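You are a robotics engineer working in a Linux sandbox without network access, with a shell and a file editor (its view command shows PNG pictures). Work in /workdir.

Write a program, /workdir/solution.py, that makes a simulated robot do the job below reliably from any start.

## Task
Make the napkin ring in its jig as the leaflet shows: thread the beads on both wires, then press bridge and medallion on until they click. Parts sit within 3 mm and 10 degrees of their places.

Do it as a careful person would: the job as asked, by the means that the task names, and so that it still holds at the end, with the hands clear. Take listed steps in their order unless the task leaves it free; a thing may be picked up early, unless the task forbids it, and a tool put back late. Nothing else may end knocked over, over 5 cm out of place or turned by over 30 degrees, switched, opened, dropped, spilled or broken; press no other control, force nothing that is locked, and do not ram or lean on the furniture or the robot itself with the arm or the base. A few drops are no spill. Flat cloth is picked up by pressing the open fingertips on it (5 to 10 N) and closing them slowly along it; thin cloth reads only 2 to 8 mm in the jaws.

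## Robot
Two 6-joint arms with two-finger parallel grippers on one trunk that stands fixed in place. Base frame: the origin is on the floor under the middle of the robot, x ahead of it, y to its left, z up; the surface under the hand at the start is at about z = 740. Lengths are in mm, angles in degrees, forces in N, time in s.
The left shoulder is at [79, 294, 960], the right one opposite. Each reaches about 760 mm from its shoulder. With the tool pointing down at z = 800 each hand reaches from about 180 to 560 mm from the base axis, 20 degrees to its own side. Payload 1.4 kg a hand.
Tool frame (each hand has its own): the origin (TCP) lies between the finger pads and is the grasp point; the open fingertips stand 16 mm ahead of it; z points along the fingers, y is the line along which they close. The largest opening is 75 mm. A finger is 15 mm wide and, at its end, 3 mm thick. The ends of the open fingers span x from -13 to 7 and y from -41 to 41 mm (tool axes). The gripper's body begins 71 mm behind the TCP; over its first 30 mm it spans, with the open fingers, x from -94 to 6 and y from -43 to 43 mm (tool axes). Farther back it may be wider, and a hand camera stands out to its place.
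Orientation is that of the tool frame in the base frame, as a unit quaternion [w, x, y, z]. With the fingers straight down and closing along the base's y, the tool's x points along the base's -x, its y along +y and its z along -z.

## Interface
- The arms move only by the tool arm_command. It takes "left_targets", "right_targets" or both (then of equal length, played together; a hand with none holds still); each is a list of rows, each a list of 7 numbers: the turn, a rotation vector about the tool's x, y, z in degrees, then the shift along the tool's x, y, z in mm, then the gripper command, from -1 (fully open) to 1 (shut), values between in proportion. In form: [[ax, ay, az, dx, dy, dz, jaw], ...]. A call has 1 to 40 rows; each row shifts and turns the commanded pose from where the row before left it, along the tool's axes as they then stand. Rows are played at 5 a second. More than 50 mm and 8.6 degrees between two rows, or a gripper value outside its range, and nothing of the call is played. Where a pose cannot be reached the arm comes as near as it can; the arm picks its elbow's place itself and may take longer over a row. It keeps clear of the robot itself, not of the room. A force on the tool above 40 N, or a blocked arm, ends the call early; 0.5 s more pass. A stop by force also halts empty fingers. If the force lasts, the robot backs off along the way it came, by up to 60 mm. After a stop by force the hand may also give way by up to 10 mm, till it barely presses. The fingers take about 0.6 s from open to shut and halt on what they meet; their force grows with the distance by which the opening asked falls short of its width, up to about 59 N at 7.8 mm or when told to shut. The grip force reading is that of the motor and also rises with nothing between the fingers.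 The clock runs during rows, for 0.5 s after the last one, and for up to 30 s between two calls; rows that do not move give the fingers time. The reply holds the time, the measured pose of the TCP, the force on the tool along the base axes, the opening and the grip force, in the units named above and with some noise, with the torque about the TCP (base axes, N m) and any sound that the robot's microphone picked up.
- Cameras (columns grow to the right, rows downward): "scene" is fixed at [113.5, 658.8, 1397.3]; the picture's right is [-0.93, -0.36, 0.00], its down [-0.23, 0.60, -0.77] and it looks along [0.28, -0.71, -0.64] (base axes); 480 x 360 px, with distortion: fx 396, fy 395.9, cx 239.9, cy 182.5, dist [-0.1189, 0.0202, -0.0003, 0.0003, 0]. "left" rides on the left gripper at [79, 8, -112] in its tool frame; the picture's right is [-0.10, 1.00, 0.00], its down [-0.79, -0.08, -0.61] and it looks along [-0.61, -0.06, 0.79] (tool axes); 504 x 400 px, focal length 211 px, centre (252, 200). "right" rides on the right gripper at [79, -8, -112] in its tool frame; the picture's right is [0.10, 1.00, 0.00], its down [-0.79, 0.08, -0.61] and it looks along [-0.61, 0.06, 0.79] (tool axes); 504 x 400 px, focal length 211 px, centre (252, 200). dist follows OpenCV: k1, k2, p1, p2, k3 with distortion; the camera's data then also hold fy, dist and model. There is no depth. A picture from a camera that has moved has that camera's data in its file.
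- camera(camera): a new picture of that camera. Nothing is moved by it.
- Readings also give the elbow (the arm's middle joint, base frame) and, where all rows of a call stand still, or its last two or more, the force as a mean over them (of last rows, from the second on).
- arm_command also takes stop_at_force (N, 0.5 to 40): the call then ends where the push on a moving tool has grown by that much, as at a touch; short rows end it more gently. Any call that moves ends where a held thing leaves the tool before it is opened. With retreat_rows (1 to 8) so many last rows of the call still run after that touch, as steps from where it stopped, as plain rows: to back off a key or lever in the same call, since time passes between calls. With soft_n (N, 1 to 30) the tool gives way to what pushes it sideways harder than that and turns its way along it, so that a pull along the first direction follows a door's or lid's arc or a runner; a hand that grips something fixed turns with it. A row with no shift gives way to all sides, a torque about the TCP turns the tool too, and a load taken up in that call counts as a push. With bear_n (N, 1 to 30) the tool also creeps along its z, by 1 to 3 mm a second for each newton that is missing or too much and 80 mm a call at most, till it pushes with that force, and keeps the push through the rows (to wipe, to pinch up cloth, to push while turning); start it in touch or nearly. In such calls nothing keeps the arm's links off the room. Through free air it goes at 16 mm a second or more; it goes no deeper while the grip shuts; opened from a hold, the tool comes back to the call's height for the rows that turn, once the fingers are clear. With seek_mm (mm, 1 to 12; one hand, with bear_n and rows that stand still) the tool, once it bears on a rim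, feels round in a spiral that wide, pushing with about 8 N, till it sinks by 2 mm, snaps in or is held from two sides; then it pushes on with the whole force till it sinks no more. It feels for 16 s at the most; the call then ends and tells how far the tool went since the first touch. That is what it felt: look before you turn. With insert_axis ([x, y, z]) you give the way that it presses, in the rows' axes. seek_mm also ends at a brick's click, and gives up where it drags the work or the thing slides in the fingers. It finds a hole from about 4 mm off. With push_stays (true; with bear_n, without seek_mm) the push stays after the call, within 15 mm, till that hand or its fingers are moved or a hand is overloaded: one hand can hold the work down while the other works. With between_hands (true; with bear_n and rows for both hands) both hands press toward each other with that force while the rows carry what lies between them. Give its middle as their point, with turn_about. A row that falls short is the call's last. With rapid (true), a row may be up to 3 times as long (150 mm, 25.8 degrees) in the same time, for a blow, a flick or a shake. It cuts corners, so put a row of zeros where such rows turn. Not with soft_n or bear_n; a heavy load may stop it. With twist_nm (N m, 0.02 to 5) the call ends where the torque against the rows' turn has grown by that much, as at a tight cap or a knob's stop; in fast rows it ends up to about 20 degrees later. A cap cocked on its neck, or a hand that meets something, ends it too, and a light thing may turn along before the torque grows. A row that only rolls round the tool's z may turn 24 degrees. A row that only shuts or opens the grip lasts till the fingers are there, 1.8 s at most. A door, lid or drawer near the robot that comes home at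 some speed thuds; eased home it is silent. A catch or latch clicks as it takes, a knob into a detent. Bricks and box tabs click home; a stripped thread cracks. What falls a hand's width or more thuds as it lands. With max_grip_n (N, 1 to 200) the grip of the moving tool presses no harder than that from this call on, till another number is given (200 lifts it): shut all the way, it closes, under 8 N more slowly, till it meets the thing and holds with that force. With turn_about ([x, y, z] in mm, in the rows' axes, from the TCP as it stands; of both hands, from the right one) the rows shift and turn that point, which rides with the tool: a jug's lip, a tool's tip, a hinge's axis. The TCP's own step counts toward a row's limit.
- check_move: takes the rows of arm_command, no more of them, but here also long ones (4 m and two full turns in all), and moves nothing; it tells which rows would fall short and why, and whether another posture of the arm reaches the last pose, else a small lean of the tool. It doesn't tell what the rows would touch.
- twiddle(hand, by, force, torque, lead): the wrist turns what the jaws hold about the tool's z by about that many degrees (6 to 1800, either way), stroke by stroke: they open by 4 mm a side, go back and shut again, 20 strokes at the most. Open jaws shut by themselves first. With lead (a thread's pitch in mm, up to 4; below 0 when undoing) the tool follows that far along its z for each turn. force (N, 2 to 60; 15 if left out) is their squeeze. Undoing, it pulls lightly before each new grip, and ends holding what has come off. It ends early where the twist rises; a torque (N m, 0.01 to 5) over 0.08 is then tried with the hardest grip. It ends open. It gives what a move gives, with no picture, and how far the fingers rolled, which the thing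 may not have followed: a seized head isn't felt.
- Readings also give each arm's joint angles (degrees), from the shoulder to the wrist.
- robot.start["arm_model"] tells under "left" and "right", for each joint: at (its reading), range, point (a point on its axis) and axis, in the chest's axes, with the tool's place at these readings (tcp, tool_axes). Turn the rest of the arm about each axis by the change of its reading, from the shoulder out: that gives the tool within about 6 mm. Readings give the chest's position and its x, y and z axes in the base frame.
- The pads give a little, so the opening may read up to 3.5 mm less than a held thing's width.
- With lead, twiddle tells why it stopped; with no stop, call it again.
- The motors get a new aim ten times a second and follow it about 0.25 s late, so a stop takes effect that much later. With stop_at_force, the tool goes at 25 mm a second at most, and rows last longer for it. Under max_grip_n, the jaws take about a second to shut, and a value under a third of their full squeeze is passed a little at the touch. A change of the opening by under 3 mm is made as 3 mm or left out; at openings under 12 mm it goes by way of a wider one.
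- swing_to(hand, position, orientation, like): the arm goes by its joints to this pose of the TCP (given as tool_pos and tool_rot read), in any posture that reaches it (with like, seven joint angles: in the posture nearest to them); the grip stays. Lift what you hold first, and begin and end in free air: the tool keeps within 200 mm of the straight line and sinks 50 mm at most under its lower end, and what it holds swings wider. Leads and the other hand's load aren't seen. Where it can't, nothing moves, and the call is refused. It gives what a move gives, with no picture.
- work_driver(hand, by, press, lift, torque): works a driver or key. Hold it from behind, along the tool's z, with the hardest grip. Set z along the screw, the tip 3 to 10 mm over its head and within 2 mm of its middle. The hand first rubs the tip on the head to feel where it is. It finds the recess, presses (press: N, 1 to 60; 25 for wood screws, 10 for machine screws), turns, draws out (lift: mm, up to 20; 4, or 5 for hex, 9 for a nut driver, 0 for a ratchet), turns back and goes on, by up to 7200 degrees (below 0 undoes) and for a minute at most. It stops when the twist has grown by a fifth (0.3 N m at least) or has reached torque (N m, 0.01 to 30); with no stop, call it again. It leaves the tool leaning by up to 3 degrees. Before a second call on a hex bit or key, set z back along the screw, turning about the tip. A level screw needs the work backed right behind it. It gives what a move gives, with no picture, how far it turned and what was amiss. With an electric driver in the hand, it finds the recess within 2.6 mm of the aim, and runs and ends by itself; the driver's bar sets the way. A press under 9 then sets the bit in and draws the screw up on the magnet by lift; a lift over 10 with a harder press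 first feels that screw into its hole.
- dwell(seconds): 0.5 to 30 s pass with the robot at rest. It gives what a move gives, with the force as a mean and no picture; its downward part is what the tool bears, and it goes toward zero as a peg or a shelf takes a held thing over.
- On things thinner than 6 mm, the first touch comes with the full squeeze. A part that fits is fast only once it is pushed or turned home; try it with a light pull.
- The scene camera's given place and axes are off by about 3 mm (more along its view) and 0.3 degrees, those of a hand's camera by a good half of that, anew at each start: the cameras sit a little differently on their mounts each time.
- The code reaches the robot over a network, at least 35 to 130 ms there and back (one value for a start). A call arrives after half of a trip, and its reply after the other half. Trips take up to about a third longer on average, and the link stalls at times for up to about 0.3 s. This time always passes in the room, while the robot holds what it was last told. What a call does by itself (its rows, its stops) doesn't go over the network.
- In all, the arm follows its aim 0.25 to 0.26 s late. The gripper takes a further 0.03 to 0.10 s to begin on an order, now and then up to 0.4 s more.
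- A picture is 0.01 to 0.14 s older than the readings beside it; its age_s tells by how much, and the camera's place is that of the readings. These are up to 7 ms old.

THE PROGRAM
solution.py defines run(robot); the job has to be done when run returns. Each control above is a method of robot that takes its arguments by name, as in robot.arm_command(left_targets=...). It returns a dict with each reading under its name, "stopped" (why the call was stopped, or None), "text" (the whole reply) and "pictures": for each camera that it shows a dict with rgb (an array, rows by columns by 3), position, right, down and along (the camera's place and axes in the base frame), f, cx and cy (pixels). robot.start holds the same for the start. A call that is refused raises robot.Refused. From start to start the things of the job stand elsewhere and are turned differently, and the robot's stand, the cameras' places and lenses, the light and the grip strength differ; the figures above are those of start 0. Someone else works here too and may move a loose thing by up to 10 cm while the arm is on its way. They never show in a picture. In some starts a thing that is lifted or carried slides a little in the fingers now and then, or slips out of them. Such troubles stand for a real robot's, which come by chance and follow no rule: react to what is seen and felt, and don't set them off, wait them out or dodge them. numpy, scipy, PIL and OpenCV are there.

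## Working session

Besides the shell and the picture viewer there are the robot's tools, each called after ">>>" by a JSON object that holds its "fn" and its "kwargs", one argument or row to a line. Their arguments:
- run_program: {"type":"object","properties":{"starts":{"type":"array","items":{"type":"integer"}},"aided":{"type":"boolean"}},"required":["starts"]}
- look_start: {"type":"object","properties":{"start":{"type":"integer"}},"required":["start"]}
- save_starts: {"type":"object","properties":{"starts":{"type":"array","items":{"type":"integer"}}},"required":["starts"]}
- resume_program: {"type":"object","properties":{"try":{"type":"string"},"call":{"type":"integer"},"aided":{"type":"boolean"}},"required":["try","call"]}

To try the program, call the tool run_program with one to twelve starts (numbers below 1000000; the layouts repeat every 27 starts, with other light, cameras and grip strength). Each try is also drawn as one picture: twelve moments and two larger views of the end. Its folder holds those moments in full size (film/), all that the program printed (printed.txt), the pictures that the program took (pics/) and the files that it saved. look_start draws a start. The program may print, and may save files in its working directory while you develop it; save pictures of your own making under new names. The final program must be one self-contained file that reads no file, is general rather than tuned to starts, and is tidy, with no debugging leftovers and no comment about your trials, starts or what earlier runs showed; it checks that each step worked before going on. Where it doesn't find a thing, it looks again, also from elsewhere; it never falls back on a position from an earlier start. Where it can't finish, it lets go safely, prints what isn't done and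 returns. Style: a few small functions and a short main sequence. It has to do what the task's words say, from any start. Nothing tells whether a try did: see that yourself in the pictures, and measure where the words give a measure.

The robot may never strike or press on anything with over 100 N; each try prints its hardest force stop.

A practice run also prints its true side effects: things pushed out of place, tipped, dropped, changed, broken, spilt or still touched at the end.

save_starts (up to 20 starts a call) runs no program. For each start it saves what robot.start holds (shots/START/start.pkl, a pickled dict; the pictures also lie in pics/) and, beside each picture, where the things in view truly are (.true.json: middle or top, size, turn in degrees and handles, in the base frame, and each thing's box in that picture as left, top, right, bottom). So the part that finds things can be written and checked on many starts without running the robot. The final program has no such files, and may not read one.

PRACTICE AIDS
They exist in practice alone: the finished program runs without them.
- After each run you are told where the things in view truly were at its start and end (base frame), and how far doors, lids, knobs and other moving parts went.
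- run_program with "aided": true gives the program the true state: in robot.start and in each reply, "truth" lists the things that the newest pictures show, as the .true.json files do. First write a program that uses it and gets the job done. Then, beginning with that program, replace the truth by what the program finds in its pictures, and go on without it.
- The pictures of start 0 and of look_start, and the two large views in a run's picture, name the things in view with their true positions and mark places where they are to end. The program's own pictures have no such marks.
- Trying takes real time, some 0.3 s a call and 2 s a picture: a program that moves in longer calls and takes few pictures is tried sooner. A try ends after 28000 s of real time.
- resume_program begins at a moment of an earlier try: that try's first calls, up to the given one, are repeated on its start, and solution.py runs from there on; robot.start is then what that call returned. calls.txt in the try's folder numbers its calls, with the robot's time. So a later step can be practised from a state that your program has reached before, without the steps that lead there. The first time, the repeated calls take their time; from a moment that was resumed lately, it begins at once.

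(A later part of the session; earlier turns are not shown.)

```bash
cd /workdir && cat src/10_head.py src/20_kin.py src/25_hand.py src/30_picture.py
```

```text
"""Make the napkin ring: thread the beads, then press the bridge and the medallion on.

All places are in the jig's frame (origin on the table under the jig's middle, y along
the ring's frame, z up; mm and degrees). Each arm learns its own errors from every
picture in which it sees the jig, so that its true place is known in that frame.
"""
import collections
import copy
import functools
import itertools

import cv2
import numpy as np
from numpy.linalg import inv, norm
from scipy.linalg import block_diag
from scipy.spatial.transform import Rotation

TABLE_Z = 740.0
JIG = (-30.0, 30.0, -60.0, 60.0, 16.0)  # boxes: x from, x to, y from, y to, height
BOARDS = [(-118.0, 118.0, 102.3, 198.2, 10.0), (-84.9, 84.9, -198.2, -102.7, 10.0)]
BOARD_CHAMFER = 1.7
STUDS = ([(x - 1.5, x + 1.5, y - 1.5, y + 1.5, 15.0) for x in (-96, -48, 0, 48, 96) for y in (126, 174)]
         + [(-68.0, -42.0, y - 4.0, y + 4.0, 16.0) for y in (-132, -168)] + [(31.5, 36.5, -152.5, -147.5, 15.0)])
TABLE_FRONT = -222.0
WIRE_Y = (30.0, -30.0)
WIRE_FOOT, WIRE_TOP = 18.0, 79.0
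BEAD_ORDER = ("white", "blue", "white", "gold")
BEADS = {"white": (8.5, 7.0), "blue": (8.5, 7.0), "gold": (7.5, 5.5), "green": (8.5, 7.0)}  # radius, half height
BRIDGE_SEAT, MEDALLION_SEAT = 77.0, 94.5  # heights of the bridge's middle and the medallion's face when home
LIGHT_GRIP = 22
UP = np.array([0.0, 0.0, 1.0])


class Trouble(Exception):
    """A step did not work out."""


def name(kind):
    return f"{kind} bead" if kind in BEADS else kind


# ---------------------------------------------------------------- poses

def pose(position=(0, 0, 0), rotation=np.eye(3)):
    result = np.eye(4)
    result[:3, :3], result[:3, 3] = rotation, position
    return result


def shift(x=0.0, y=0.0, z=0.0):
    return pose((x, y, z))


def turn(axis, degrees):
    i, j = {"x": (1, 2), "y": (2, 0), "z": (0, 1)}[axis]
    c, s = np.cos(np.radians(degrees)), np.sin(np.radians(degrees))
    result = np.eye(4)
    result[i, i], result[i, j], result[j, i], result[j, j] = c, -s, s, c
    return result


def apply(frame, points):
    return np.asarray(points) @ frame[:3, :3].T + frame[:3, 3]


def motion(step, centre=(0, 0, 0)):
    """The motion that turns by step[3:] about centre and shifts by step[:3]."""
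    rotation = Rotation.from_rotvec(step[3:], degrees=True).as_matrix()
    return pose(step[:3] + (centre - rotation @ centre), rotation)


def step_of(frame, centre=(0, 0, 0)):
    turned = Rotation.from_matrix(frame[:3, :3]).as_rotvec(degrees=True)
    return np.r_[apply(frame, centre) - centre, turned]


def unit(vectors):
    return vectors / (norm(vectors, axis=-1, keepdims=True) + 1e-12)


def angle(a, b):
    return np.degrees(np.arccos(np.clip(unit(a) @ unit(b), -1, 1)))


def heading(vector):
    return np.degrees(np.arctan2(vector[1], vector[0]))


def ramp(values, low, high):
    return np.clip((values - low) / (high - low), 0, 1)


def level_at(x, y):
    """The height of table, board or jig."""
    level = np.zeros(np.shape(x))
    for x0, x1, y0, y1, top in [JIG, *BOARDS]:
        level = np.where((x > x0) & (x < x1) & (y > y0) & (y < y1), top, level)
    return level


def grid(xs, ys, z=0.0):
    x, y = np.meshgrid(xs, ys, indexing="ij")
    return np.dstack([x, y, np.full(x.shape, z)])


def pointing(yaw, pitch, lean=0.0):
    """A tool that points down, swung forward by pitch and sideways by lean."""
    return turn("z", yaw) @ turn("y", -pitch) @ turn("x", lean) @ turn("y", 180)


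# ---------------------------------------------------------------- the arms' kinematics

SHOULDER, UPPER_ARM, FOREARM, WRIST, ELBOW_BEND = 20.0, 264.0, 252.25, 74.0, 13.76
WRIST_IN_TOOL = np.array([-44.0, 0.0, -166.3])
JOINT_LOW = np.array([-140.0, -80.0, 27.0, -83.0, -84.0, -115.0])
JOINT_HIGH = np.array([140.0, 113.0, 168.0, 85.0, 84.0, 115.0])


def links(q):
    """Shoulder, elbow, both wrist joints and tool, from the foot of the arm."""
    shoulder = turn("z", q[0]) @ shift(x=SHOULDER) @ turn("y", q[1])
    elbow = shoulder @ shift(z=UPPER_ARM) @ turn("y", q[2] - ELBOW_BEND)
    wrist = elbow @ shift(z=FOREARM) @ turn("y", q[3] + ELBOW_BEND)
    hand = wrist @ shift(z=WRIST) @ turn("x", q[4]) @ turn("z", q[5])
    return [shoulder, elbow, wrist, hand, hand @ shift(*-WRIST_IN_TOOL)]


def solve_joints(tool):
    """The joints that put the tool, or each of many, there; the elbow is straight if it is too far."""
    axes = tool[..., :3, :3]
    x, y, z = np.moveaxis(tool[..., :3, 3] + axes @ WRIST_IN_TOOL, -1, 0)
    swing = np.arctan2(y, x)
    c, s = np.cos(swing)[..., None], np.sin(swing)[..., None]
    ahead, aside = c * axes[..., 0, :] + s * axes[..., 1, :], c * axes[..., 1, :] - s * axes[..., 0, :]
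    pitch = np.arctan2(ahead[..., 2], axes[..., 2, 2]) % (2 * np.pi)
    out, up = np.hypot(x, y) - SHOULDER - WRIST * np.sin(pitch), z - WRIST * np.cos(pitch)
    bend = np.arccos(np.clip((out ** 2 + up ** 2 - UPPER_ARM ** 2 - FOREARM ** 2) / (2 * UPPER_ARM * FOREARM), -1, 1))
    lift = np.arctan2(out, up) - np.arctan2(FOREARM * np.sin(bend), UPPER_ARM + FOREARM * np.cos(bend))
    joints = np.stack([swing, lift, bend, pitch - lift - bend, -np.arcsin(np.clip(aside[..., 2], -1, 1)),
                       np.arctan2(aside[..., 0], aside[..., 1])], -1)
    return np.degrees(joints) + [0, 0, ELBOW_BEND, -ELBOW_BEND, 0, 0]
# ---------------------------------------------------------------- the hand's shape (tool frame)

FULL_OPENING = 75.0
FINGER_FRONT = 6.5
FINGER = [(16, -7, 2.7), (1, -20, 5.4), (-12, -32, 8.0), (-41, -57, 20.0), (-60, -94, 27.0),
          (-72, -94, 27.0)]  # z, back, thick
PALM = (-94.0, 7.0, -48.0, 48.0, -150.0, -64.0)
WRIST_BOX = (-86.0, -2.0, -42.0, 42.0, -230.0, -150.0)
CAMERA_BOX = (-16.0, 16.0, -16.0, 16.0, -28.0, 2.0)  # in the camera's axes
STALK_FOOT = (0.0, 0.0, -140.0)
FINGER_OUTLINE = [  # as the hand's camera sees it: x, y beyond the pad, z; and which way is out
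    ([(6.5, 1.8, 16), (6.5, 4.6, 1), (6.5, 6.9, -12), (6.5, 19.1, -41)], (0, 1, 0)),
    ([(6.5, 0, 15.5), (-5.1, 0, 15.5), (-17.9, 0, 1), (-31.9, 0, -21)], (-0.3, -1, 0.3))]


def corners(x0, x1, y0, y1, z0, z1):
    return np.array(list(itertools.product((x0, x1), (y0, y1), (z0, z1))), float)


def hand_hulls(opening):
    """Corners of convex pieces that make up both fingers and the palm."""
    hulls = [corners(*PALM)]
    for side in (-1, 1):
        rings = [corners(back, FINGER_FRONT, side * opening / 2, side * (opening / 2 + thick), z, z)
                 for z, back, thick in FINGER]
        hulls += [np.r_[a, b] for a, b in zip(rings, rings[1:])]
    return hulls


def box_points(box, spacing):
    axes = [np.linspace(low, high, int((high - low) / spacing) + 2) for low, high in zip(box[::2], box[1::2])]
    points = np.unique(list(itertools.product(*axes)), axis=0)
    return points[((points == box[::2]) | (points == box[1::2])).any(1)]


@functools.lru_cache(maxsize=None)
def finger_points(opening, lowest, highest, spacing):
    """Points on both fingers between two heights."""
    heights, backs, thicks = np.array(FINGER[::-1]).T
    return np.concatenate([
        box_points((np.interp(z, heights, backs), FINGER_FRONT, opening / 2,
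                    opening / 2 + np.interp(z, heights, thicks), z, z), spacing) * (1, side, 1)
        for z in np.linspace(lowest, highest, int((highest - lowest) / spacing) + 2) for side in (-1, 1)])


def finger_edges(opening):
    rows = []
    for side, (line, out) in itertools.product((-1, 1), FINGER_OUTLINE):
        points = (np.array(line) + (0, opening / 2, 0)) * (1, side, 1)
        rows += [edge(a, b, np.multiply(out, (1, side, 1)), 1, 2.5) for a, b in zip(points, points[1:])]
    return np.concatenate(rows)
# ---------------------------------------------------------------- pictures

class Picture:
    """A hand camera's picture. Its pose and what the hand hides are set by the arm."""

    def __init__(self, shot):
        self.rgb = cv2.GaussianBlur(shot["rgb"].astype(np.float32), (0, 0), 0.6)
        self.log = np.log(self.rgb + 8)
        self.light = self.rgb[..., 0] + self.rgb[..., 1]
        self.focal = shot["f"]
        self.middle = np.array([shot["cx"], shot["cy"]]) - 0.5
        self.size = np.array(self.light.shape[::-1])
        self.hidden = np.zeros(self.light.shape, np.uint8)
        self.pose = np.eye(4)

    @property
    def eye(self):
        return self.pose[:3, 3]

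    def depth(self, points):
        return (points - self.eye) @ self.pose[:3, 2]

    def project(self, points):
        local = (points - self.eye) @ self.pose[:3, :3]
        return local[..., :2] / np.maximum(local[..., 2:], 1.0) * self.focal + self.middle

    def at(self, image, points):
        return sample(image, self.project(points))

    def shows(self, points):
        pixels = self.project(points)
        inside = ((pixels > 3) & (pixels < self.size - 4)).all(-1) & (self.depth(points) > 20)
        return inside & (sample(self.hidden, pixels) == 0)

    def hide(self, corners, margin=2):
        ahead = corners[self.depth(corners) > 5]
        if len(ahead) > 2:
            hull = cv2.convexHull(np.round(self.project(ahead)).astype(np.int32))
            cv2.fillConvexPoly(self.hidden, hull, 1)
            cv2.polylines(self.hidden, [hull], True, 1, 2 * margin + 1)

    def sort_colours(self):
        """Measure colours against the table's wood, and how far each pixel looks like a part."""
        table = grid(np.arange(-210, 150, 10), np.arange(-250, 250, 10))
        table = table[self.shows(table) & (level_at(table[..., 0], table[..., 1]) == 0)]
        wood = np.median(self.at(self.log, table) if len(table) > 30 else self.log[self.hidden == 0], 0)
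        self.red, green, blue = np.moveaxis(self.log - wood, 2, 0)
        self.cool = blue - self.red
        self.brass = green - self.red - 0.42 * self.cool
        self.odd = np.minimum(np.hypot(self.cool, 4 * self.brass), 0.8)
        greenish, bluish = ramp(self.brass, 0.18, 0.24), ramp(self.cool, 0.7, 0.85)
        self.like = {
            "white": ramp(self.cool, 0.25, 0.4) * (1 - bluish) * (1 - greenish) * ramp(self.red, -0.6, -0.3),
            "blue": bluish * (1 - ramp(self.brass, -0.08, -0.02)),
            "gold": ramp(self.brass, 0.05, 0.09) * (1 - greenish) * (1 - ramp(self.cool, 0.45, 0.6)),
            "green": greenish * ramp(self.cool, 0.3, 0.45)}

    def misses(self, points, found, across, centre, reach):
        """How far edges miss, the slopes of that for a motion about centre, and their weights."""
        pixels = self.project(points)
        miss = np.sum((found - pixels) * across, 1)
        normal = np.c_[across, -np.sum((pixels - self.middle) * across, 1) / self.focal]
        normal = normal @ self.pose[:3, :3].T * self.focal / self.depth(points)[:, None]
        slopes = np.c_[normal, np.radians(np.cross(points - centre, normal))]
        return miss, slopes, (1 + (miss / max(0.3, reach / 8)) ** 2) ** -1.5 / 0.6 ** 2


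def sample(image, pixels):
    flat = np.asarray(pixels, np.float32).reshape(-1, 2)
    padded = np.zeros((len(flat) // 512 + 1, 512, 2), np.float32)
    padded.reshape(-1, 2)[:len(flat)] = flat
    values = cv2.remap(image, padded, None, cv2.INTER_LINEAR, borderMode=cv2.BORDER_REPLICATE)
    return values.reshape(-1, *image.shape[2:])[:len(flat)].reshape(pixels.shape[:-1] + image.shape[2:])


def peaks(score):
    """Place (between the columns) and height of each row's highest peak; 0 at its ends."""
    k = score[:, 1:-1].argmax(1) + 1
    before, top, after = (score[np.arange(len(k)), k + i] for i in (-1, 0, 1))
    place = k + np.clip((before - after) / (2 * (before - 2 * top + after) - 1e-9), -1, 1)
    return place, top * (top >= np.maximum(before, after))


def edge(start, end, outward, kind, spacing=4.0):
    """Rows of point, direction, outward and kind (1 or -1: brighter or darker out; 0: a wire)."""
    start, end = np.array(start, float), np.array(end, float)
    count = max(2, int(norm(end - start) / spacing))
    points = start + (end - start) * (np.arange(count)[:, None] + 0.5) / count
    return np.c_[points, np.tile([*unit(end - start), *outward, kind], (count, 1))]


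def match_edges(picture, edges, reach):
    """Where the picture has the edges: their points, the pixels found and the normals."""
    edges = edges[picture.shows(edges[:, :3])]
    points, kind = edges[:, :3], edges[:, 9:]
    pixels = picture.project(points)
    along = unit(picture.project(points + edges[:, 3:6]) - pixels)
    across = along[:, ::-1] * [1, -1]
    across *= np.sign(np.sum((picture.project(points + edges[:, 6:9]) - pixels) * across, 1))[:, None]
    steps = np.arange(-reach - 3, reach + 3.1, 0.5)
    strip = pixels[:, None] + across[:, None] * steps[:, None] + np.multiply.outer([-1.5, 0, 1.5], along)[:, :, None]
    light = sample(picture.light, strip).mean(0)
    yellow = sample(picture.log[..., 1] - picture.log[..., 2], strip).mean(0)
    slope = kind * (light[:, 8:-4] - light[:, 4:-8]) / (light.mean(1, keepdims=True) + 20)
    ridge = (yellow[:, 5:-7] + yellow[:, 6:-6] + yellow[:, 7:-5]) / 3 - (yellow[:, 12:] + yellow[:, :-12]) / 2
    place, strength = peaks(np.where(kind == 0, ridge, slope))
    found = pixels + across * (0.5 * place - reach)[:, None]
    good = strength > 0.05
    return points[good], found[good], across[good], len(edges)


def fit_camera(picture, start, edges_from, spread, reaches, step=np.zeros(6)):
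    """Move the camera from start, which is known within spread, till the edges match.

    Returns the share of the edges that match, the step taken and the spread that is left.
    """
    picture.pose, left, share = motion(step, start[:3, 3]) @ start, spread, 0.0
    for reach in reaches:
        points, found, across, count = match_edges(picture, edges_from(picture.eye), reach)
        if len(points) < 12:
            break
        for _ in range(3):
            miss, slopes, weights = picture.misses(points, found, across, picture.eye, reach)
            left = inv(inv(spread) + slopes.T * weights @ slopes)
            step = left @ (slopes.T * weights @ (slopes @ step - miss))
            picture.pose = motion(step, start[:3, 3]) @ start
        share = np.sum(abs(miss) < 0.5) / max(count, 40)
    return share, step, left


def jig_edges(eye):
    """The edges of jig, boards and frame as they look from there."""
    rows = []
    for box in [JIG, *BOARDS]:
        x0, x1, y0, y1, top = box
        for a, b, out in [((x0, y0), (x0, y1), (-1, 0, 0)), ((x1, y0), (x1, y1), (1, 0, 0)),
                          ((x0, y0), (x1, y0), (0, -1, 0)), ((x0, y1), (x1, y1), (0, 1, 0))]:
            facing = (eye - (*a, 0)) @ out
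            if box is not JIG:
                rows.append(edge((*a, top - BOARD_CHAMFER), (*b, top - BOARD_CHAMFER), out, -1))
            elif facing < 0:
                rows.append(edge((*a, top), (*b, top), out, 1))
            elif facing * top / norm(eye - (*a, 0)) ** 2 > 0.015:
                rows += [edge((*a, 0), (*b, 0), out, 1), edge((*a, top), (*b, top), out, -1)]
    for y in WIRE_Y:
        out = unit(np.cross(eye - (0, y, 0), UP))
        rows.append(edge((0, y, JIG[4] + 6), (0, y, WIRE_TOP - 3), out, 0))
    return np.concatenate(rows)


def jig_guesses(picture):
    """Camera steps that lay the dark jig and the light boards on their places, best first."""
    cell, start = 3.0, picture.pose
    plane = grid(np.arange(-90, 91) * cell, np.arange(-130, 131) * cell, 10.0)
    level = level_at(plane[..., 0], plane[..., 1])
    pattern = np.where(level == JIG[4], -1.0, 0.4 * (level > 0)).astype(np.float32)
    pattern = cv2.GaussianBlur(pattern, (0, 0), 1) - cv2.GaussianBlur(pattern, (0, 0), 6)
    guesses = []
    for tilt in itertools.product((-4, 0, 4), (-4, 0, 4), (-6, -2, 2, 6)):
        picture.pose = motion(np.r_[0, 0, 0, tilt], start[:3, 3]) @ start
        seen = picture.shows(plane).astype(np.float32)
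        tones = picture.at(picture.log[..., 0], plane) * seen
        around = cv2.GaussianBlur(tones, (0, 0), 6) / (cv2.GaussianBlur(seen, (0, 0), 6) + 1e-3)
        score = cv2.matchTemplate(np.clip(tones - around, -0.4, 0.4) * seen, pattern[42:-42, 56:-56], cv2.TM_CCORR)
        i, j = np.unravel_index(score.argmax(), score.shape)
        guesses.append((score.max(), np.r_[(42 - i) * cell, (56 - j) * cell, 0, tilt]))
    picture.pose = start
    return [step for _, step in sorted(guesses, key=lambda guess: -guess[0])[:6]]
```

```bash
cd /workdir && cat src/40_model.py src/50_arm.py src/60_plan.py
```

```text
# ---------------------------------------------------------------- what each arm knows of itself

ARM_FOOT = {"left": shift(60, 300, 960), "right": shift(60, -300, 960)}
WORK_MIDDLE = shift(520, 0, TABLE_Z)
JOINT_DOUBT = [1.2, 1.2, 1.2, 2.5, 2.5, 2.5]
FOOT_DOUBT = [60, 80, 10, 0.5, 0.5, 1.5]
PLAY_DOUBT = [0.9, 0.9, 0.6, 0.15, 0.15, 0.15]
BEND_DOUBT = [2.0, 2.0, 3.0, 0.8, 0.8, 0.5]
MOUNT_DOUBT = [1.7, 1.7, 1.7, 0.2, 0.2, 0.2]


def tool_reading(reply, side):
    w, x, y, z = reply[side + "_tool_rot"]
    return pose(reply[side + "_tool_pos"], Rotation.from_quat([x, y, z, w]).as_matrix())


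class ArmModel:
    """A Kalman filter for the errors of the joints, of the foot's pose and for the play."""

    def __init__(self, start, side):
        shot = start["pictures"][side]
        axes = Rotation.from_matrix(np.column_stack([shot["right"], shot["down"], shot["along"]]))
        self.mount = inv(tool_reading(start, side)) @ pose(shot["position"], axes.as_matrix())
        self.mount_spread = np.diag(np.square(MOUNT_DOUBT))
        self.foot = inv(WORK_MIDDLE) @ ARM_FOOT[side]
        self.errors = np.zeros(18)
        self.spread = np.diag(np.square(JOINT_DOUBT + FOOT_DOUBT + PLAY_DOUBT))
        self.last_joints = None

    def true_foot(self):
        return motion(self.errors[6:12]) @ self.foot

    def tool(self, joints, change=0.0):
        """Where the tool truly is when the joints read so."""
        errors = self.errors + change
        tool = motion(errors[6:12]) @ self.foot @ links(joints + errors[:6])[-1]
        return motion(errors[12:], tool[:3, 3]) @ tool

    def joints(self, tool):
        """What the joints read when the tool, or each of many, is truly there."""
        tool, play = tool.copy(), motion(-self.errors[12:])
        tool[..., :3, :3] = play[:3, :3] @ tool[..., :3, :3]
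        tool[..., :3, 3] += play[:3, 3]
        return solve_joints(inv(self.true_foot()) @ tool) - self.errors[:6]

    def doubt_more(self):
        """A load bends the arm in ways that the joints do not show."""
        self.spread[12:, 12:] += np.diag(np.square(BEND_DOUBT))

    def learn_mount(self, picture, opening):
        share, _, left = fit_camera(picture, self.mount, lambda eye: finger_edges(opening),
                                    self.mount_spread, (5, 3, 2))
        if share > 0.6:
            self.mount, self.mount_spread = picture.pose, left + np.eye(6) * 1e-4

    def learn(self, picture, joints):
        """Set the picture's pose; True if the jig showed well enough to learn from it."""
        known = self.last_joints is not None
        if known:
            keep = np.r_[np.ones(12), np.full(6, np.exp(-norm(joints - self.last_joints) / 25))]
            self.errors, self.spread = self.errors * keep, self.spread * np.outer(keep, keep)
            self.spread[12:, 12:] += np.diag(np.square(PLAY_DOUBT) * (1 - keep[12:] ** 2) + 1e-3)
            self.last_joints = joints
        picture.pose = start = self.tool(joints) @ self.mount

        def step_by(change):
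            return step_of(self.tool(joints, change) @ self.mount @ inv(start), start[:3, 3])

        slopes = np.transpose([step_by(change * 0.01) / 0.01 for change in np.eye(18)])
        spread = slopes @ self.spread @ slopes.T
        guesses = [np.zeros(6)] if known else jig_guesses(picture)
        fits = [fit_camera(picture, start, jig_edges, spread, reaches, guess)
                for guess in guesses for reaches in ((14, 10, 7, 5, 3, 2), (5, 3, 2))]
        share, step, left = max(fits, key=lambda fit: fit[0])
        self.share = share  # dev
        if share < 0.55:
            picture.pose = start
            return False
        gain, change = self.spread @ slopes.T @ inv(spread), np.zeros(18)
        for _ in range(3):
            change += gain @ (step - step_by(change))
        self.errors, self.spread = self.errors + change, self.spread - gain @ (spread - left) @ gain.T
        self.last_joints, picture.pose = joints, self.tool(joints) @ self.mount
        return True
# ---------------------------------------------------------------- moving and looking

class Arm:
    """One arm with its hand and camera. Both arms share the robot's latest reply."""

    def __init__(self, robot, side, latest):
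        self.robot, self.side, self.latest = robot, side, latest
        self.sign = 1 if side == "left" else -1
        self.model = ArmModel(robot.start, side)
        self.body = np.r_[box_points(PALM, 8), box_points(WRIST_BOX, 20),
                          apply(self.model.mount, box_points(CAMERA_BOX, 13)),
                          np.linspace(self.model.mount[:3, 3], STALK_FOOT, 8)]
        self.asked_opening = FULL_OPENING
        self.aim, self.unloaded = np.eye(4), self.model

    def read(self, name):
        return self.latest[f"{self.side}_{name}"]

    @property
    def clicked(self):
        return self.latest["clicked"]

    def listen_anew(self):
        self.latest["clicked"] = False

    @property
    def joints(self):
        return solve_joints(inv(ARM_FOOT[self.side]) @ tool_reading(self.latest, self.side))

    @property
    def tool(self):
        return self.model.tool(self.joints)

    def call(self, control, **arguments):
        """Use one of the robot's controls and note whether a click is heard."""
        try:
            reply = getattr(self.robot, control)(**arguments)
        except self.robot.Refused as refusal:
            raise Trouble(f"the robot refused a call ({refusal})") from refusal
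        self.latest["clicked"] |= any(sound in str(reply.get("heard")) for sound in ("snap", "click"))
        return reply

    def play(self, steps, **options):
        """Play rows of shift and turn; True unless the call was stopped."""
        jaw = 1 - 2 * self.asked_opening / FULL_OPENING
        rows = [[*map(float, step[3:]), *map(float, step[:3]), jaw] for step in steps]
        self.aim = functools.reduce(np.matmul, map(motion, steps), self.aim)
        for first in range(0, len(rows), 40):
            self.latest.update(self.call("arm_command", **{self.side + "_targets": rows[first:first + 40]}, **options))
            if self.latest["stopped"]:
                return False
        return True

    def steer(self, point, goal, drop):
        """Correct the tool's lean and its point's place, going down if that is over the goal; how much it lagged."""
        tool, spot = self.tool, apply(self.tool, point)
        step = step_of(goal @ inv(tool), spot)
        drop *= ramp(norm(step[:2]), 1.8, 0.7)
        step = 0.65 * step * (1, 1, 0, 1, 1, 1) - (0, 0, drop, 0, 0, 0)
        if not self.play([step_of(inv(tool) @ motion(step, spot) @ tool) / 2] * 2):
            raise Trouble(f"the {self.side} arm was stopped over the ring")
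        note('   steer', round(drop, 1), apply(self.tool, point), step[3:] / 0.65, self.read('ft_force'))
        return drop + apply(self.tool, point)[2] - spot[2]

    def before_load(self):
        """Note the state that ease goes back to."""
        self.aim, self.unloaded = self.tool, copy.deepcopy(self.model)

    def ease(self, goal):
        """Take the aim, which lies beyond the tool while it presses, back to the goal."""
        aims = [self.aim] + straight(self.aim, goal, 3, 1.5)
        self.play([step_of(inv(a) @ b) for a, b in zip(aims, aims[1:])])
        self.model = copy.deepcopy(self.unloaded)

    def follow(self, path, **options):
        """Go through a list of joint readings."""
        tools = [links(self.joints)[-1]]
        for joints in path:
            tools += straight(tools[-1], links(joints)[-1], 40, 8)
        return self.play([step_of(inv(a) @ b) for a, b in zip(tools, tools[1:])], **options)

    def line(self, goal, stride=15.0, **options):
        return self.follow(self.model.joints(np.array(straight(self.tool, goal, stride))), **options)

    def nudge(self, offset, **options):
        """Shift the tool without turning it, in steps of 4 mm at most."""
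        count = int(norm(offset) / 4) + 1
        return self.play([np.r_[offset @ self.tool[:3, :3] / count, 0, 0, 0]] * count, **options)

    def settle(self, target, tolerance, height_tolerance=1.5):
        """Correct for sag and friction till the tool is at the target."""
        for _ in range(8):
            miss = target - self.tool[:3, 3]
            if norm(miss[:2]) < tolerance and abs(miss[2]) < height_tolerance:
                break
            self.nudge(0.75 * miss)

    def grip(self, opening, **options):
        self.asked_opening = float(opening)
        self.play(np.zeros((2, 6)), **options)

    def look(self):
        picture = Picture(self.call("camera", camera=self.side)["pictures"][self.side])
        opening = self.read("opening")
        if opening > FULL_OPENING - 2:
            self.model.learn_mount(picture, opening)
        picture.pose = self.model.mount
        for hull in hand_hulls(opening):
            picture.hide(hull, 1)
        picture.placed = self.model.learn(picture, self.joints)
        picture.sort_colours()
        return picture


def straight(start, goal, stride, degrees=5):
    """Poses along the straight way to the goal, at most a stride and so many degrees apart."""
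    step = step_of(goal @ inv(start), start[:3, 3])
    count = int(max(norm(step[:3]) / stride, norm(step[3:]) / degrees)) + 1
    return [motion(step * k / count, start[:3, 3]) @ start for k in range(1, count + 1)]
# ---------------------------------------------------------------- planning

BACK_OFF = 20.0
GAPS = [(14, 0), (8, 0), (10, 2.5), (10, -2.5), (10, 4), (10, -4)]  # beyond the part's width; how far off the middle


class Ground:
    """A map of heights, grown by several margins, to keep the hand clear of things."""
    HALF = 400

    def __init__(self, pieces, leaflet):
        x, y, _ = grid(*[np.arange(-self.HALF, self.HALF + 1.0)] * 2).transpose(2, 0, 1)
        heights = np.maximum(2.1 * (x - np.polyval(leaflet, y) + 4), 0).astype(np.float32)
        for piece in [corners(*box[:4], 0, box[4]) for box in [JIG, *BOARDS, *STUDS]] + pieces:
            hull = cv2.convexHull(np.round(piece[:, 1::-1] + self.HALF).astype(np.int32))
            heights = np.maximum(heights, cv2.fillConvexPoly(np.zeros_like(heights), hull, piece[:, 2].max()))
        self.maps = {margin: cv2.dilate(heights, cv2.getStructuringElement(cv2.MORPH_ELLIPSE, (2 * margin + 1,) * 2))
                     for margin in (1, 4, 7, 14, 25)}

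    def room(self, points, margin):
        """How high the lowest of the points stands over the ground."""
        i, j = np.clip(np.round(points[..., :2]).astype(int) + self.HALF, 0, 2 * self.HALF).T
        return (points[..., 2] - self.maps[margin][i, j].T).min(-1)

    def cost(self, arm, tool, *openings):
        """Infinite where the hand would touch something, else the more the nearer it comes."""
        tips = apply(tool, np.concatenate([finger_points(opening, -12, 16, 2.5) for opening in openings]))
        if self.room(tips, 1) < 0.4:
            return np.inf
        rest = apply(tool, np.r_[finger_points(max(openings), -72, -12, 7), arm.body])
        if self.room(rest, 4) < 0.4:
            return np.inf
        return (1.5 * (self.room(tips, 4) < 0.4) + 0.3 * (self.room(tips, 7) < 0.4)
                + 4.0 * (self.room(rest, 7) < 4) + 1.0 * (self.room(rest, 14) < 12))

    def best(self, arm, tools, costs, limit, *openings):
        """The least cost below the limit among the tool poses, nearness included, and its index."""
        best, chosen = (np.inf, 0), np.flatnonzero(costs < limit)
        tips = finger_points(max(openings), 16, 16, 20) @ tools[chosen, :3, :3].transpose(0, 2, 1)
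        chosen = chosen[self.room(tips + tools[chosen, None, :3, 3], 1) > 0.4]
        for i in chosen[np.argsort(costs[chosen])]:
            if costs[i] >= best[0]:
                break
            best = min(best, (costs[i] + self.cost(arm, tools[i], *openings), i))
        return best


def strain(arm, tools):
    """How awkward poses are for the arm, also above and behind them; infinite out of reach."""
    total = np.where(tools[..., 1, 3] * arm.sign + 300 - abs(arm.model.true_foot()[1, 3]) > -170, 0, np.inf)
    for nearby in (shift(z=50) @ tools, tools @ shift(z=-BACK_OFF), tools):
        joints = arm.model.joints(nearby)
        room = np.minimum(joints - JOINT_LOW, JOINT_HIGH - joints)
        total = total + np.where(room.min(-1) < 0, np.inf, 0.7 * np.exp(-room.clip(0) / 9).sum(-1))
    return total + (joints[..., 4] / 70) ** 2 + (joints[..., 5] / 150) ** 2 + (joints[..., 0] / 120) ** 2


def spins(axis, degrees):
    return np.array([turn(axis, each) for each in degrees])


def grips(part):
    """Ways to hold the part: the tool's axes and the pad's place in its frame, the width held, a cost."""
    if part.kind in BEADS:
        ways = [(np.eye(4), 2 * BEADS[part.kind][0], 0)]
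    elif part.kind == "bridge":
        ways = [(turn("z", yaw), 12, 0) for yaw in (0, 180)]
        ways += [(shift(z=3) @ turn("x", roll + off), 16, abs(off) / 7) for roll in (90, -90) for off in (0, 7, -7)]
        ways += [(shift(x=x) @ turn("x", roll), 10, 2.5) for roll in (90, -90) for x in (-13, 13)]
    else:
        ways = [(shift(z=-2.5) @ turn("z", yaw), 56, 0) for yaw in range(0, 360, 10)]
    pitches = np.arange(-180, 180, 2.5)
    slants = (part.kind == "medallion") * ((pitches + 8) / 35) ** 2  # an upright hand presses best
    rows = [(frame @ spin, width, cost + slant) for frame, width, cost in ways
            for spin, slant in zip(spins("y", 180 + pitches), slants)]
    return [np.array(column) for column in zip(*rows)]


def pads():
    """Places on the fingertips, each with a gap to leave before closing; the nearer the edge, the dearer."""
    for x, z, (gap, y) in itertools.product((-3.5, -1, 1, 2.5), (7, 9, 10.2, 11.2, 12, 12.7, 13.4), GAPS):
        margin = min(FINGER_FRONT - x, 16 - z, (15 * (x + 7) + 13 * (16 - z)) / 19.85)
        yield 8 * np.exp(-margin / 1.5) + 20 / (gap - 2 * abs(y) + 1) - 4 / 3, shift(-x, 0, -z), gap, shift(y=y)


PADS = list(pads())


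def same_places(part):
    """Poses that the part may be taken to have, as it is round or lines up in the fingers, with costs."""
    if part.kind == "bridge":
        rolls = np.array([0, 8, -8, 16, -16, 24, -24])
        return part.pose @ spins("x", rolls), abs(rolls) / 3
    if part.kind == "medallion":
        return part.pose[None], np.zeros(1)
    if is_upright(part):
        return part.pose @ spins("z", range(0, 360, 10)), np.zeros(36)
    yaws = np.arange(-90, 90, 10)
    places = pose(part.middle) @ spins("z", yaws) @ pose(rotation=part.pose[:3, :3])
    return np.r_[places, places @ turn("z", 180)], np.tile(np.minimum((yaws / 15) ** 2, 8), 2)


def is_upright(part):
    return part.pose[2, 2] > 0.95


Plan = collections.namedtuple("Plan", "cost arm grip pick place width opening release", defaults=[None] * 7)


def plan_move(bench, part, goals, goal_costs, release_gap):
    """The best arm, grip and goal to bring the part to one of the goals; the cost is infinite if there is none."""
    ground, (places, place_costs) = bench.ground(part), same_places(part)
    frames, widths, grip_costs = grips(part)
    downward = (places[:, 2, :3] @ frames[:, :3, 2].T).min(0) < -0.5
    options, tools = [], frames[downward, None] @ shift(z=-11)
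    for arm in bench.arms:
        for k, picks, puts in zip(np.flatnonzero(downward), place_costs + strain(arm, places @ tools),
                                  goal_costs + strain(arm, goals @ tools)):
            base = grip_costs[k] + 0.3 * (arm is not bench.arm)
            if np.isfinite(picks.min() + puts.min()):
                options += [(base + cost, picks, puts, arm, frames[k] @ pad, widths[k], gap, aside)
                            for cost, pad, gap, aside in PADS]
    best = Plan(np.inf)
    for cost, picks, puts, arm, grip, width, gap, aside in sorted(options, key=lambda o: o[0] + o[1].min() + o[2].min()):
        if cost + picks.min() + puts.min() >= best.cost:
            break
        pick_cost, pick = ground.best(arm, places @ grip @ aside, picks, best.cost - cost - puts.min(), width, width + gap)
        if pick_cost == np.inf:
            continue
        put_cost, put = ground.best(arm, goals @ grip, puts, best.cost - cost - pick_cost, width, width + release_gap)
        cost += pick_cost + put_cost
        if cost < best.cost:
            best = Plan(cost, arm, grip, inv(part.pose) @ places[pick] @ grip @ aside, goals[put], width, width + gap,
                        width + release_gap)
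    return best
```

```bash
cd /workdir && cat src/80_job.py src/85_steps.py src/90_main.py
```

```text
# ---------------------------------------------------------------- taking and putting down

def pick(bench, part, plan):
    """Take the part; afterwards bench.held is the part with its pose in the tool's frame."""
    arm = plan.arm
    bench.use(arm)
    arm.grip(plan.opening)
    bench.travel(shift(z=32) @ part.pose @ plan.pick)
    picture = bench.look()
    ray = unit(part.middle - picture.eye)  # one picture tells little along this
    yaw_doubt = 9 if part.kind == "bridge" else 1e-4
    doubt = block_diag(inv(np.diag([0.1, 0.1, 1.5]) + 4 * np.outer(ray, ray)), 1e-4, 1e-4, yaw_doubt)
    before = part.middle.copy()  # dev
    share = fit_part(part, [picture], doubt)[0]
    note('pregrasp', round(share, 2), part.middle - before, err(part))
    edge_on = part.kind == "medallion" and angle(part.pose[:3, 2], -ray) > 72
    if share < 0.3 and not edge_on:
        raise Trouble(f"the {name(part.kind)} is no longer where it was")
    tool = part.pose @ plan.pick
    arm.line(shift(z=14) @ tool)
    arm.settle(tool[:3, 3] + 14 * UP, 1.0)
    if not lower(arm, (0, 0, 0), tool[:3, 3], 5):
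        raise Trouble(f"the fingers met something at the {name(part.kind)}")
    arm.settle(tool[:3, 3], 1.3, 0.7)
    bench.look()
    arm.grip(0, max_grip_n=200 if part.kind == "medallion" else LIGHT_GRIP)
    note('grasp', tool[:3, 3] - arm.tool[:3, 3], arm.read('opening'), arm.read('ft_force'))
    bench.parts.remove(part)
    bench.held, bench.taken_at, planned = part, arm.tool, inv(plan.grip)
    part.pose = pose(apply(inv(arm.tool), part.middle) * (1, 0, 1) + planned[:3, 3] * (0, 1, 0), planned[:3, :3])
    check_hold(bench, plan)
    arm.nudge(UP * 20)
    check_hold(bench, plan)


def lower(arm, point, target, stride):
    """Lower that point of the tool to the target, keeping it over it; False if it stays behind."""
    lag = 0.0
    while lag < 6:
        miss = target - apply(arm.tool, point)
        if miss[2] > -0.8:
            return True
        drop = min(stride, -miss[2] + 0.5)
        if not arm.nudge(miss * (0.6, 0.6, 0) - drop * UP, stop_at_force=14):
            return False
        lag = max(lag + drop - ((target - apply(arm.tool, point))[2] - miss[2]), 0)
    return False


def check_hold(bench, plan):
    give = 2.0 if bench.held.kind == "bridge" else 3.3  # of the pads
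    if not -give < bench.arm.read("opening") - plan.width < 0.5:
        raise Trouble(f"the {name(bench.held.kind)} is not in the fingers as it should be")


def hold_at(bench, goal):
    """The tool's pose that puts the held part there."""
    return goal @ inv(bench.held.pose)


def let_go(bench, opening):
    """Open, and draw the fingers straight back till they are clear of the part."""
    part, arm, start = bench.held, bench.arm, bench.arm.tool
    part.pose, bench.held = start @ part.pose, None
    arm.grip(opening)
    note('opened', apply(inv(start), arm.tool[:3, 3]))
    arm.settle(start[:3, 3], 3, 3)
    for tilt in (0, 0, 4, 8, 12):
        sideways = unit(np.cross(UP, start[:3, 2]))
        arm.line(motion(np.r_[0, 0, 0, tilt * sideways], start[:3, 3]) @ start @ shift(z=-BACK_OFF), 7)
        if apply(inv(start), arm.tool[:3, 3])[2] < 4 - BACK_OFF:
            break
    note('backed', apply(inv(start), arm.tool[:3, 3]))
    return part


def put_down(bench, tool, opening):
    bench.travel(shift(z=15) @ tool)
    bench.look()
    lower(bench.arm, (0, 0, 0), tool[:3, 3], 5)
    bench.set_down = let_go(bench, opening)
    bench.parts.insert(0, bench.set_down)


def free_spots(bench, part):
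    """A few places on the bare table in front of the jig with the most room round them."""
    spots = grid(np.arange(-170, -60, 10), np.arange(-150, 151, 10)).reshape(-1, 3)
    ground = bench.ground(part)
    room = cv2.distanceTransform((ground.maps[1] == 0).astype(np.uint8), cv2.DIST_L2, 5)
    room = np.minimum(room[tuple((spots[:, :2] + ground.HALF).astype(int).T)], 60.0)
    chosen = []
    while len(chosen) < 4 and room.max() > (20 if part.kind in BEADS else 40):
        chosen.append(spots[room.argmax()])
        room[norm(spots - chosen[-1], axis=1) < 60] = 0
    return chosen


def resting_goals(bench, part):
    """Where to put the part down for a better grip, and what each pose leaves to be done."""
    if part.kind in BEADS:
        turns = [(turn("z", yaw) @ turn("y", tilt + flip), abs(tilt) / 8 + 3 * (abs(tilt) > 22))
                 for yaw in range(0, 360, 15) for tilt in range(-90, 90, 10) for flip in (0, 180)]
    elif part.kind == "bridge":
        turns = [(turn("z", yaw) @ turn("x", roll), 0) for yaw in range(0, 360, 15) for roll in (90, -90, 0)]
    else:
        turns = [(turn("z", yaw), abs(yaw) / 30) for yaw in range(-180, 180, 10)]
    points = np.concatenate(part.pieces)
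    spots, goals = free_spots(bench, part), []
    for turned, cost in turns:
        height = 1 - apply(turned, points)[:, 2].min()
        goals += [(shift(x, y, height) @ turned, cost) for x, y, _ in spots]
    if not goals:
        raise Trouble("there is no room on the table")
    return [np.array(column) for column in zip(*goals)]


def choose_plan(bench, part, goals, costs, patience):
    """The plan for the part, and whether it leads to a goal rather than to a place for a new grip."""
    direct = Plan(np.inf)
    if part.kind not in BEADS or is_upright(part):
        direct = plan_move(bench, part, goals, costs, 20 if part.kind == "bridge" else 14)
    if direct.cost > patience:
        detour = plan_move(bench, part, *resting_goals(bench, part), 12)
        if detour.cost + patience < direct.cost:
            return detour, False
    if direct.cost == np.inf:
        raise Trouble(f"the {name(part.kind)} cannot be reached")
    return direct, True


def fetch(bench, kind, goals, costs):
    """Take a part of that kind so that it can be brought to one of the goals; regrip it where needed."""
    for patience in (4.5, 6, 9, 12, 20):
        part = bench.inspect(kind)
        note('inspected', kind, part.middle, part.pose[:3, 2], err(part))
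        plan, direct = choose_plan(bench, part, goals, costs, patience)
        note('plan' if direct else 'REGRIP', round(plan.cost, 1), show(part, plan))
        pick(bench, part, plan)
        if direct:
            return plan
        put_down(bench, hold_at(bench, plan.place), plan.release)
    raise Trouble(f"no fitting grip on the {name(kind)} was found")
# ---------------------------------------------------------------- putting parts on

TRIES = [(0, 0), (-1, 0), (1, 0), (-2, 0), (2, 0), (-0.5, 1), (-0.5, -1), (0.5, 1), (0.5, -1), (-3, 0), (3, 0),
         (-1.5, 1), (-1.5, -1), (1.5, 1), (1.5, -1), (0, 2), (0, -2)]  # steps along and across the line of sight
FINGERTIP = np.array([6.0, 0.0, 16.0])  # between the lowest corners of fingers that lean forward


def look_again(bench):
    """Find the hand anew, as a load or its end has bent the arm."""
    bench.arm.model.doubt_more()
    picture = bench.look()
    note('  look', round(bench.arm.model.share, 2), *([apply(bench.arm.tool, bench.held.middle), err(bench.held, bench.arm.tool)] if bench.held else [apply(bench.arm.tool, FINGERTIP)]), truth('frame'))
    return picture


def slip_on(bench, plan, touch, depth, give):
    """Lower the held part below the height where a miss would stop it, till the arm gives way; else try beside."""
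    arm, middle = bench.arm, bench.held.middle
    above = hold_at(bench, shift(z=touch + 10 - plan.place[2, 3]) @ plan.place)
    bench.travel(above)
    arm.listen_anew()
    for along, across in TRIES:
        check_hold(bench, plan)
        sight = heading(plan.place[:3, 3] - look_again(bench).eye)
        goal = shift(*apply(turn("z", sight), (1.8 * along, 1.6 * across, 0))) @ above
        arm.before_load()
        lag, start = 0.0, arm.tool
        for _ in range(40):
            lag = max(lag + arm.steer(middle, goal, 2.0), 0)
            height = apply(arm.tool, middle)[2] - touch
            if arm.clicked or height < -depth - 3:
                return
            if lag > give + 4.5 * (height > 3):
                break
        look_again(bench)
        if apply(arm.tool, middle)[2] < touch - depth:
            return
        note('MISS', along, across)
        arm.ease(shift(z=above[2, 3] - start[2, 3]) @ start)
    raise Trouble(f"the {name(bench.held.kind)} did not go on")


def press(bench, point, goal, force):
    """Press harder and harder till a click is heard, keeping the ring upright; then ease off."""
    arm = bench.arm
    for count in range(150):
        sunk = apply(goal, point)[2] - apply(arm.tool, point)[2]
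        if arm.clicked or arm.read("ft_force")[2] > force or sunk > 9:
            break
        arm.steer(point, goal, 1.5)
        if count % 3 == 2:
            look_again(bench)
    note('pressed', arm.clicked, count, arm.read('ft_force'), sunk)
    arm.ease(goal)
    look_again(bench)
    for _ in range(2):
        arm.steer(point, goal, 0)


def press_home(bench, part):
    """Press a part that sits loose on the ring with the fingertips, one on either side of its middle."""
    top = part.middle[2] + 5 * (part.kind == "bridge")
    ways = list(itertools.product(range(-15, 16, 5), range(5, 40, 5)))
    tools = np.array([shift(z=top) @ pointing(yaw, pitch) @ shift(*-FINGERTIP) for yaw, pitch in ways])
    slants = [pitch / 15 + abs(yaw) / 20 for yaw, pitch in ways]
    costs = np.array([strain(arm, tools) + slants + (arm is not bench.arm) for arm in bench.arms])
    side, way = np.unravel_index(costs.argmin(), costs.shape)
    note('FINGER', side, ways[way], costs.min())
    bench.use(bench.arms[side])
    bench.look_from(shift(z=40) @ tools[way])
    bench.arm.grip(14, max_grip_n=200)
    bench.arm.line(shift(z=13) @ tools[way])
    look_again(bench)
    bench.arm.before_load()
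    press(bench, FINGERTIP, tools[way], 35)
    bench.arm.nudge(20 * UP)
    if not bench.arm.clicked:
        raise Trouble(f"the {part.kind} did not click")


def thread_bead(bench, bead):
    half, (_, y, seat) = BEADS[bead.kind][1], bead.middle
    goals = shift(0, y, WIRE_TOP + half) @ spins("z", range(0, 360, 10))
    plan = fetch(bench, bead.kind, goals, np.zeros(len(goals)))
    slip_on(bench, plan, WIRE_TOP + half, 3, 3.5)
    lower(bench.arm, bench.held.middle, np.array([0, y, seat + 8]), 25)
    let_go(bench, plan.release)


def put_bridge_on(bench, bridge):
    rolls = np.array([0, 4, -4, 8, -8])
    goals = np.concatenate([bridge.pose @ turn("z", yaw) @ spins("x", rolls) for yaw in (0, 180)])
    plan = fetch(bench, "bridge", goals, np.tile((rolls / 6) ** 2, 2))
    save_state(bench, 'bridge_held', plan)
    slip_on(bench, plan, BRIDGE_SEAT + 7, 3.5, 5 + 9 * (1 - hold_at(bench, plan.place)[2, 2] ** 2))
    bench.arm.ease(bench.arm.tool)
    let_go(bench, plan.release)


def put_medallion_on(bench, medallion):
    plan = fetch(bench, "medallion", medallion.pose[None], np.zeros(1))
    save_state(bench, 'medallion_held', plan)
    slip_on(bench, plan, MEDALLION_SEAT + 5.5, 2.2, 4.5)
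    press(bench, bench.held.middle, hold_at(bench, plan.place), 30)
    let_go(bench, plan.release)
# ---------------------------------------------------------------- the job

def ring_parts():
    """The parts in their places, in the leaflet's order."""
    parts, floor = [], WIRE_FOOT
    for colour in BEAD_ORDER:
        parts += [Part(colour, shift(0, y, floor + BEADS[colour][1])) for y in WIRE_Y]
        floor += 2 * BEADS[colour][1]
    return parts + [Part("bridge", shift(z=BRIDGE_SEAT) @ turn("z", 90)), Part("medallion", shift(z=MEDALLION_SEAT))]


def shows_on_ring(picture, part):
    """How well the picture shows the part in its place."""
    if part.kind in BEADS:
        aside = unit(np.cross(picture.eye - part.middle, UP))
        spots = [part.middle + y * aside + z * UP for y in (-5, -3.5, 3.5, 5) for z in (-1, 1, 3)]
        note('   colours', {c: picture.at(picture.like[c], np.array(spots)).mean().round(2).item() for c in BEADS})
        return picture.at(picture.like[part.kind], np.array(spots)).mean()
    seen = Part(part.kind, part.pose)
    share = fit_part(seen, [picture], [2, 2, 2, 2, 2, 2], (5, 3, 2))[0]
    note('   seen', share, seen.middle, err(seen), truth('frame'))
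    return share


def is_on(bench, part):
    above = part.middle + (0, 0, max(WIRE_TOP - part.middle[2], 0))
    return any(shows_on_ring(picture, part) > 0.55 for yaw in (0, -50, 50) for picture in bench.view(above, [yaw]))


def put_back(bench):
    """Set down what the hand still holds where it came from."""
    if bench.held:
        bench.arm.grip(0)
        if bench.arm.read("opening") > 4:
            put_down(bench, bench.taken_at, bench.arm.read("opening") + 12)
    bench.held = None


def put_on(bench, part):
    {"bridge": put_bridge_on, "medallion": put_medallion_on}.get(part.kind, thread_bead)(bench, part)
    if not is_on(bench, part):
        raise Trouble(f"the {name(part.kind)} is not on the ring")


def build_in(bench, part):
    """Bring the part home on the ring; after a mishap see how things stand and try again."""
    bench.arm.listen_anew()
    for bench.attempt in range(7):
        try:
            put_back(bench)
            if bench.attempt == 0:
                put_on(bench, part)
            elif not is_on(bench, part):
                bench.survey()
                put_on(bench, part)
            if part.kind not in BEADS and not bench.arm.clicked:
                press_home(bench, part)
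            bench.built.append(part)
            save_state(bench, 'built%d' % len(bench.built))
            note('BUILT', part.kind, err(part))
            return
        except Trouble as trouble:
            note('TROUBLE', trouble)
            print(f"Mishap: {trouble}.")
    raise Trouble(f"the {name(part.kind)} could not be put on")


def check_jar(bench, medallion):
    turned, match = jar_turn(medallion, bench.view(medallion.middle, (0,)))
    note('JAR', turned, match)
    if match > 0.45 and 10 < turned < 350:
        raise Trouble("the jar on the medallion does not point as in the leaflet")


def stand_clear(bench):
    """Let go of whatever is held and take the hand away."""
    for step in (put_back, Bench.park):
        try:
            step(bench)
        except Trouble as trouble:
            print(f"Not done: {trouble}.")


def run(robot):
    bench, parts = Bench(robot), ring_parts()
    try:
        bench.park_both()
        bench.survey()
        for part in parts:
            build_in(bench, part)
        check_jar(bench, parts[-1])
        print("The napkin ring is finished.")
    except Trouble as trouble:
        missing = [name(part.kind) for part in parts[len(bench.built):]]
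        print(f"Not done: {trouble}. Not on the ring: {', '.join(missing) or 'nothing'}.")
    stand_clear(bench)
```

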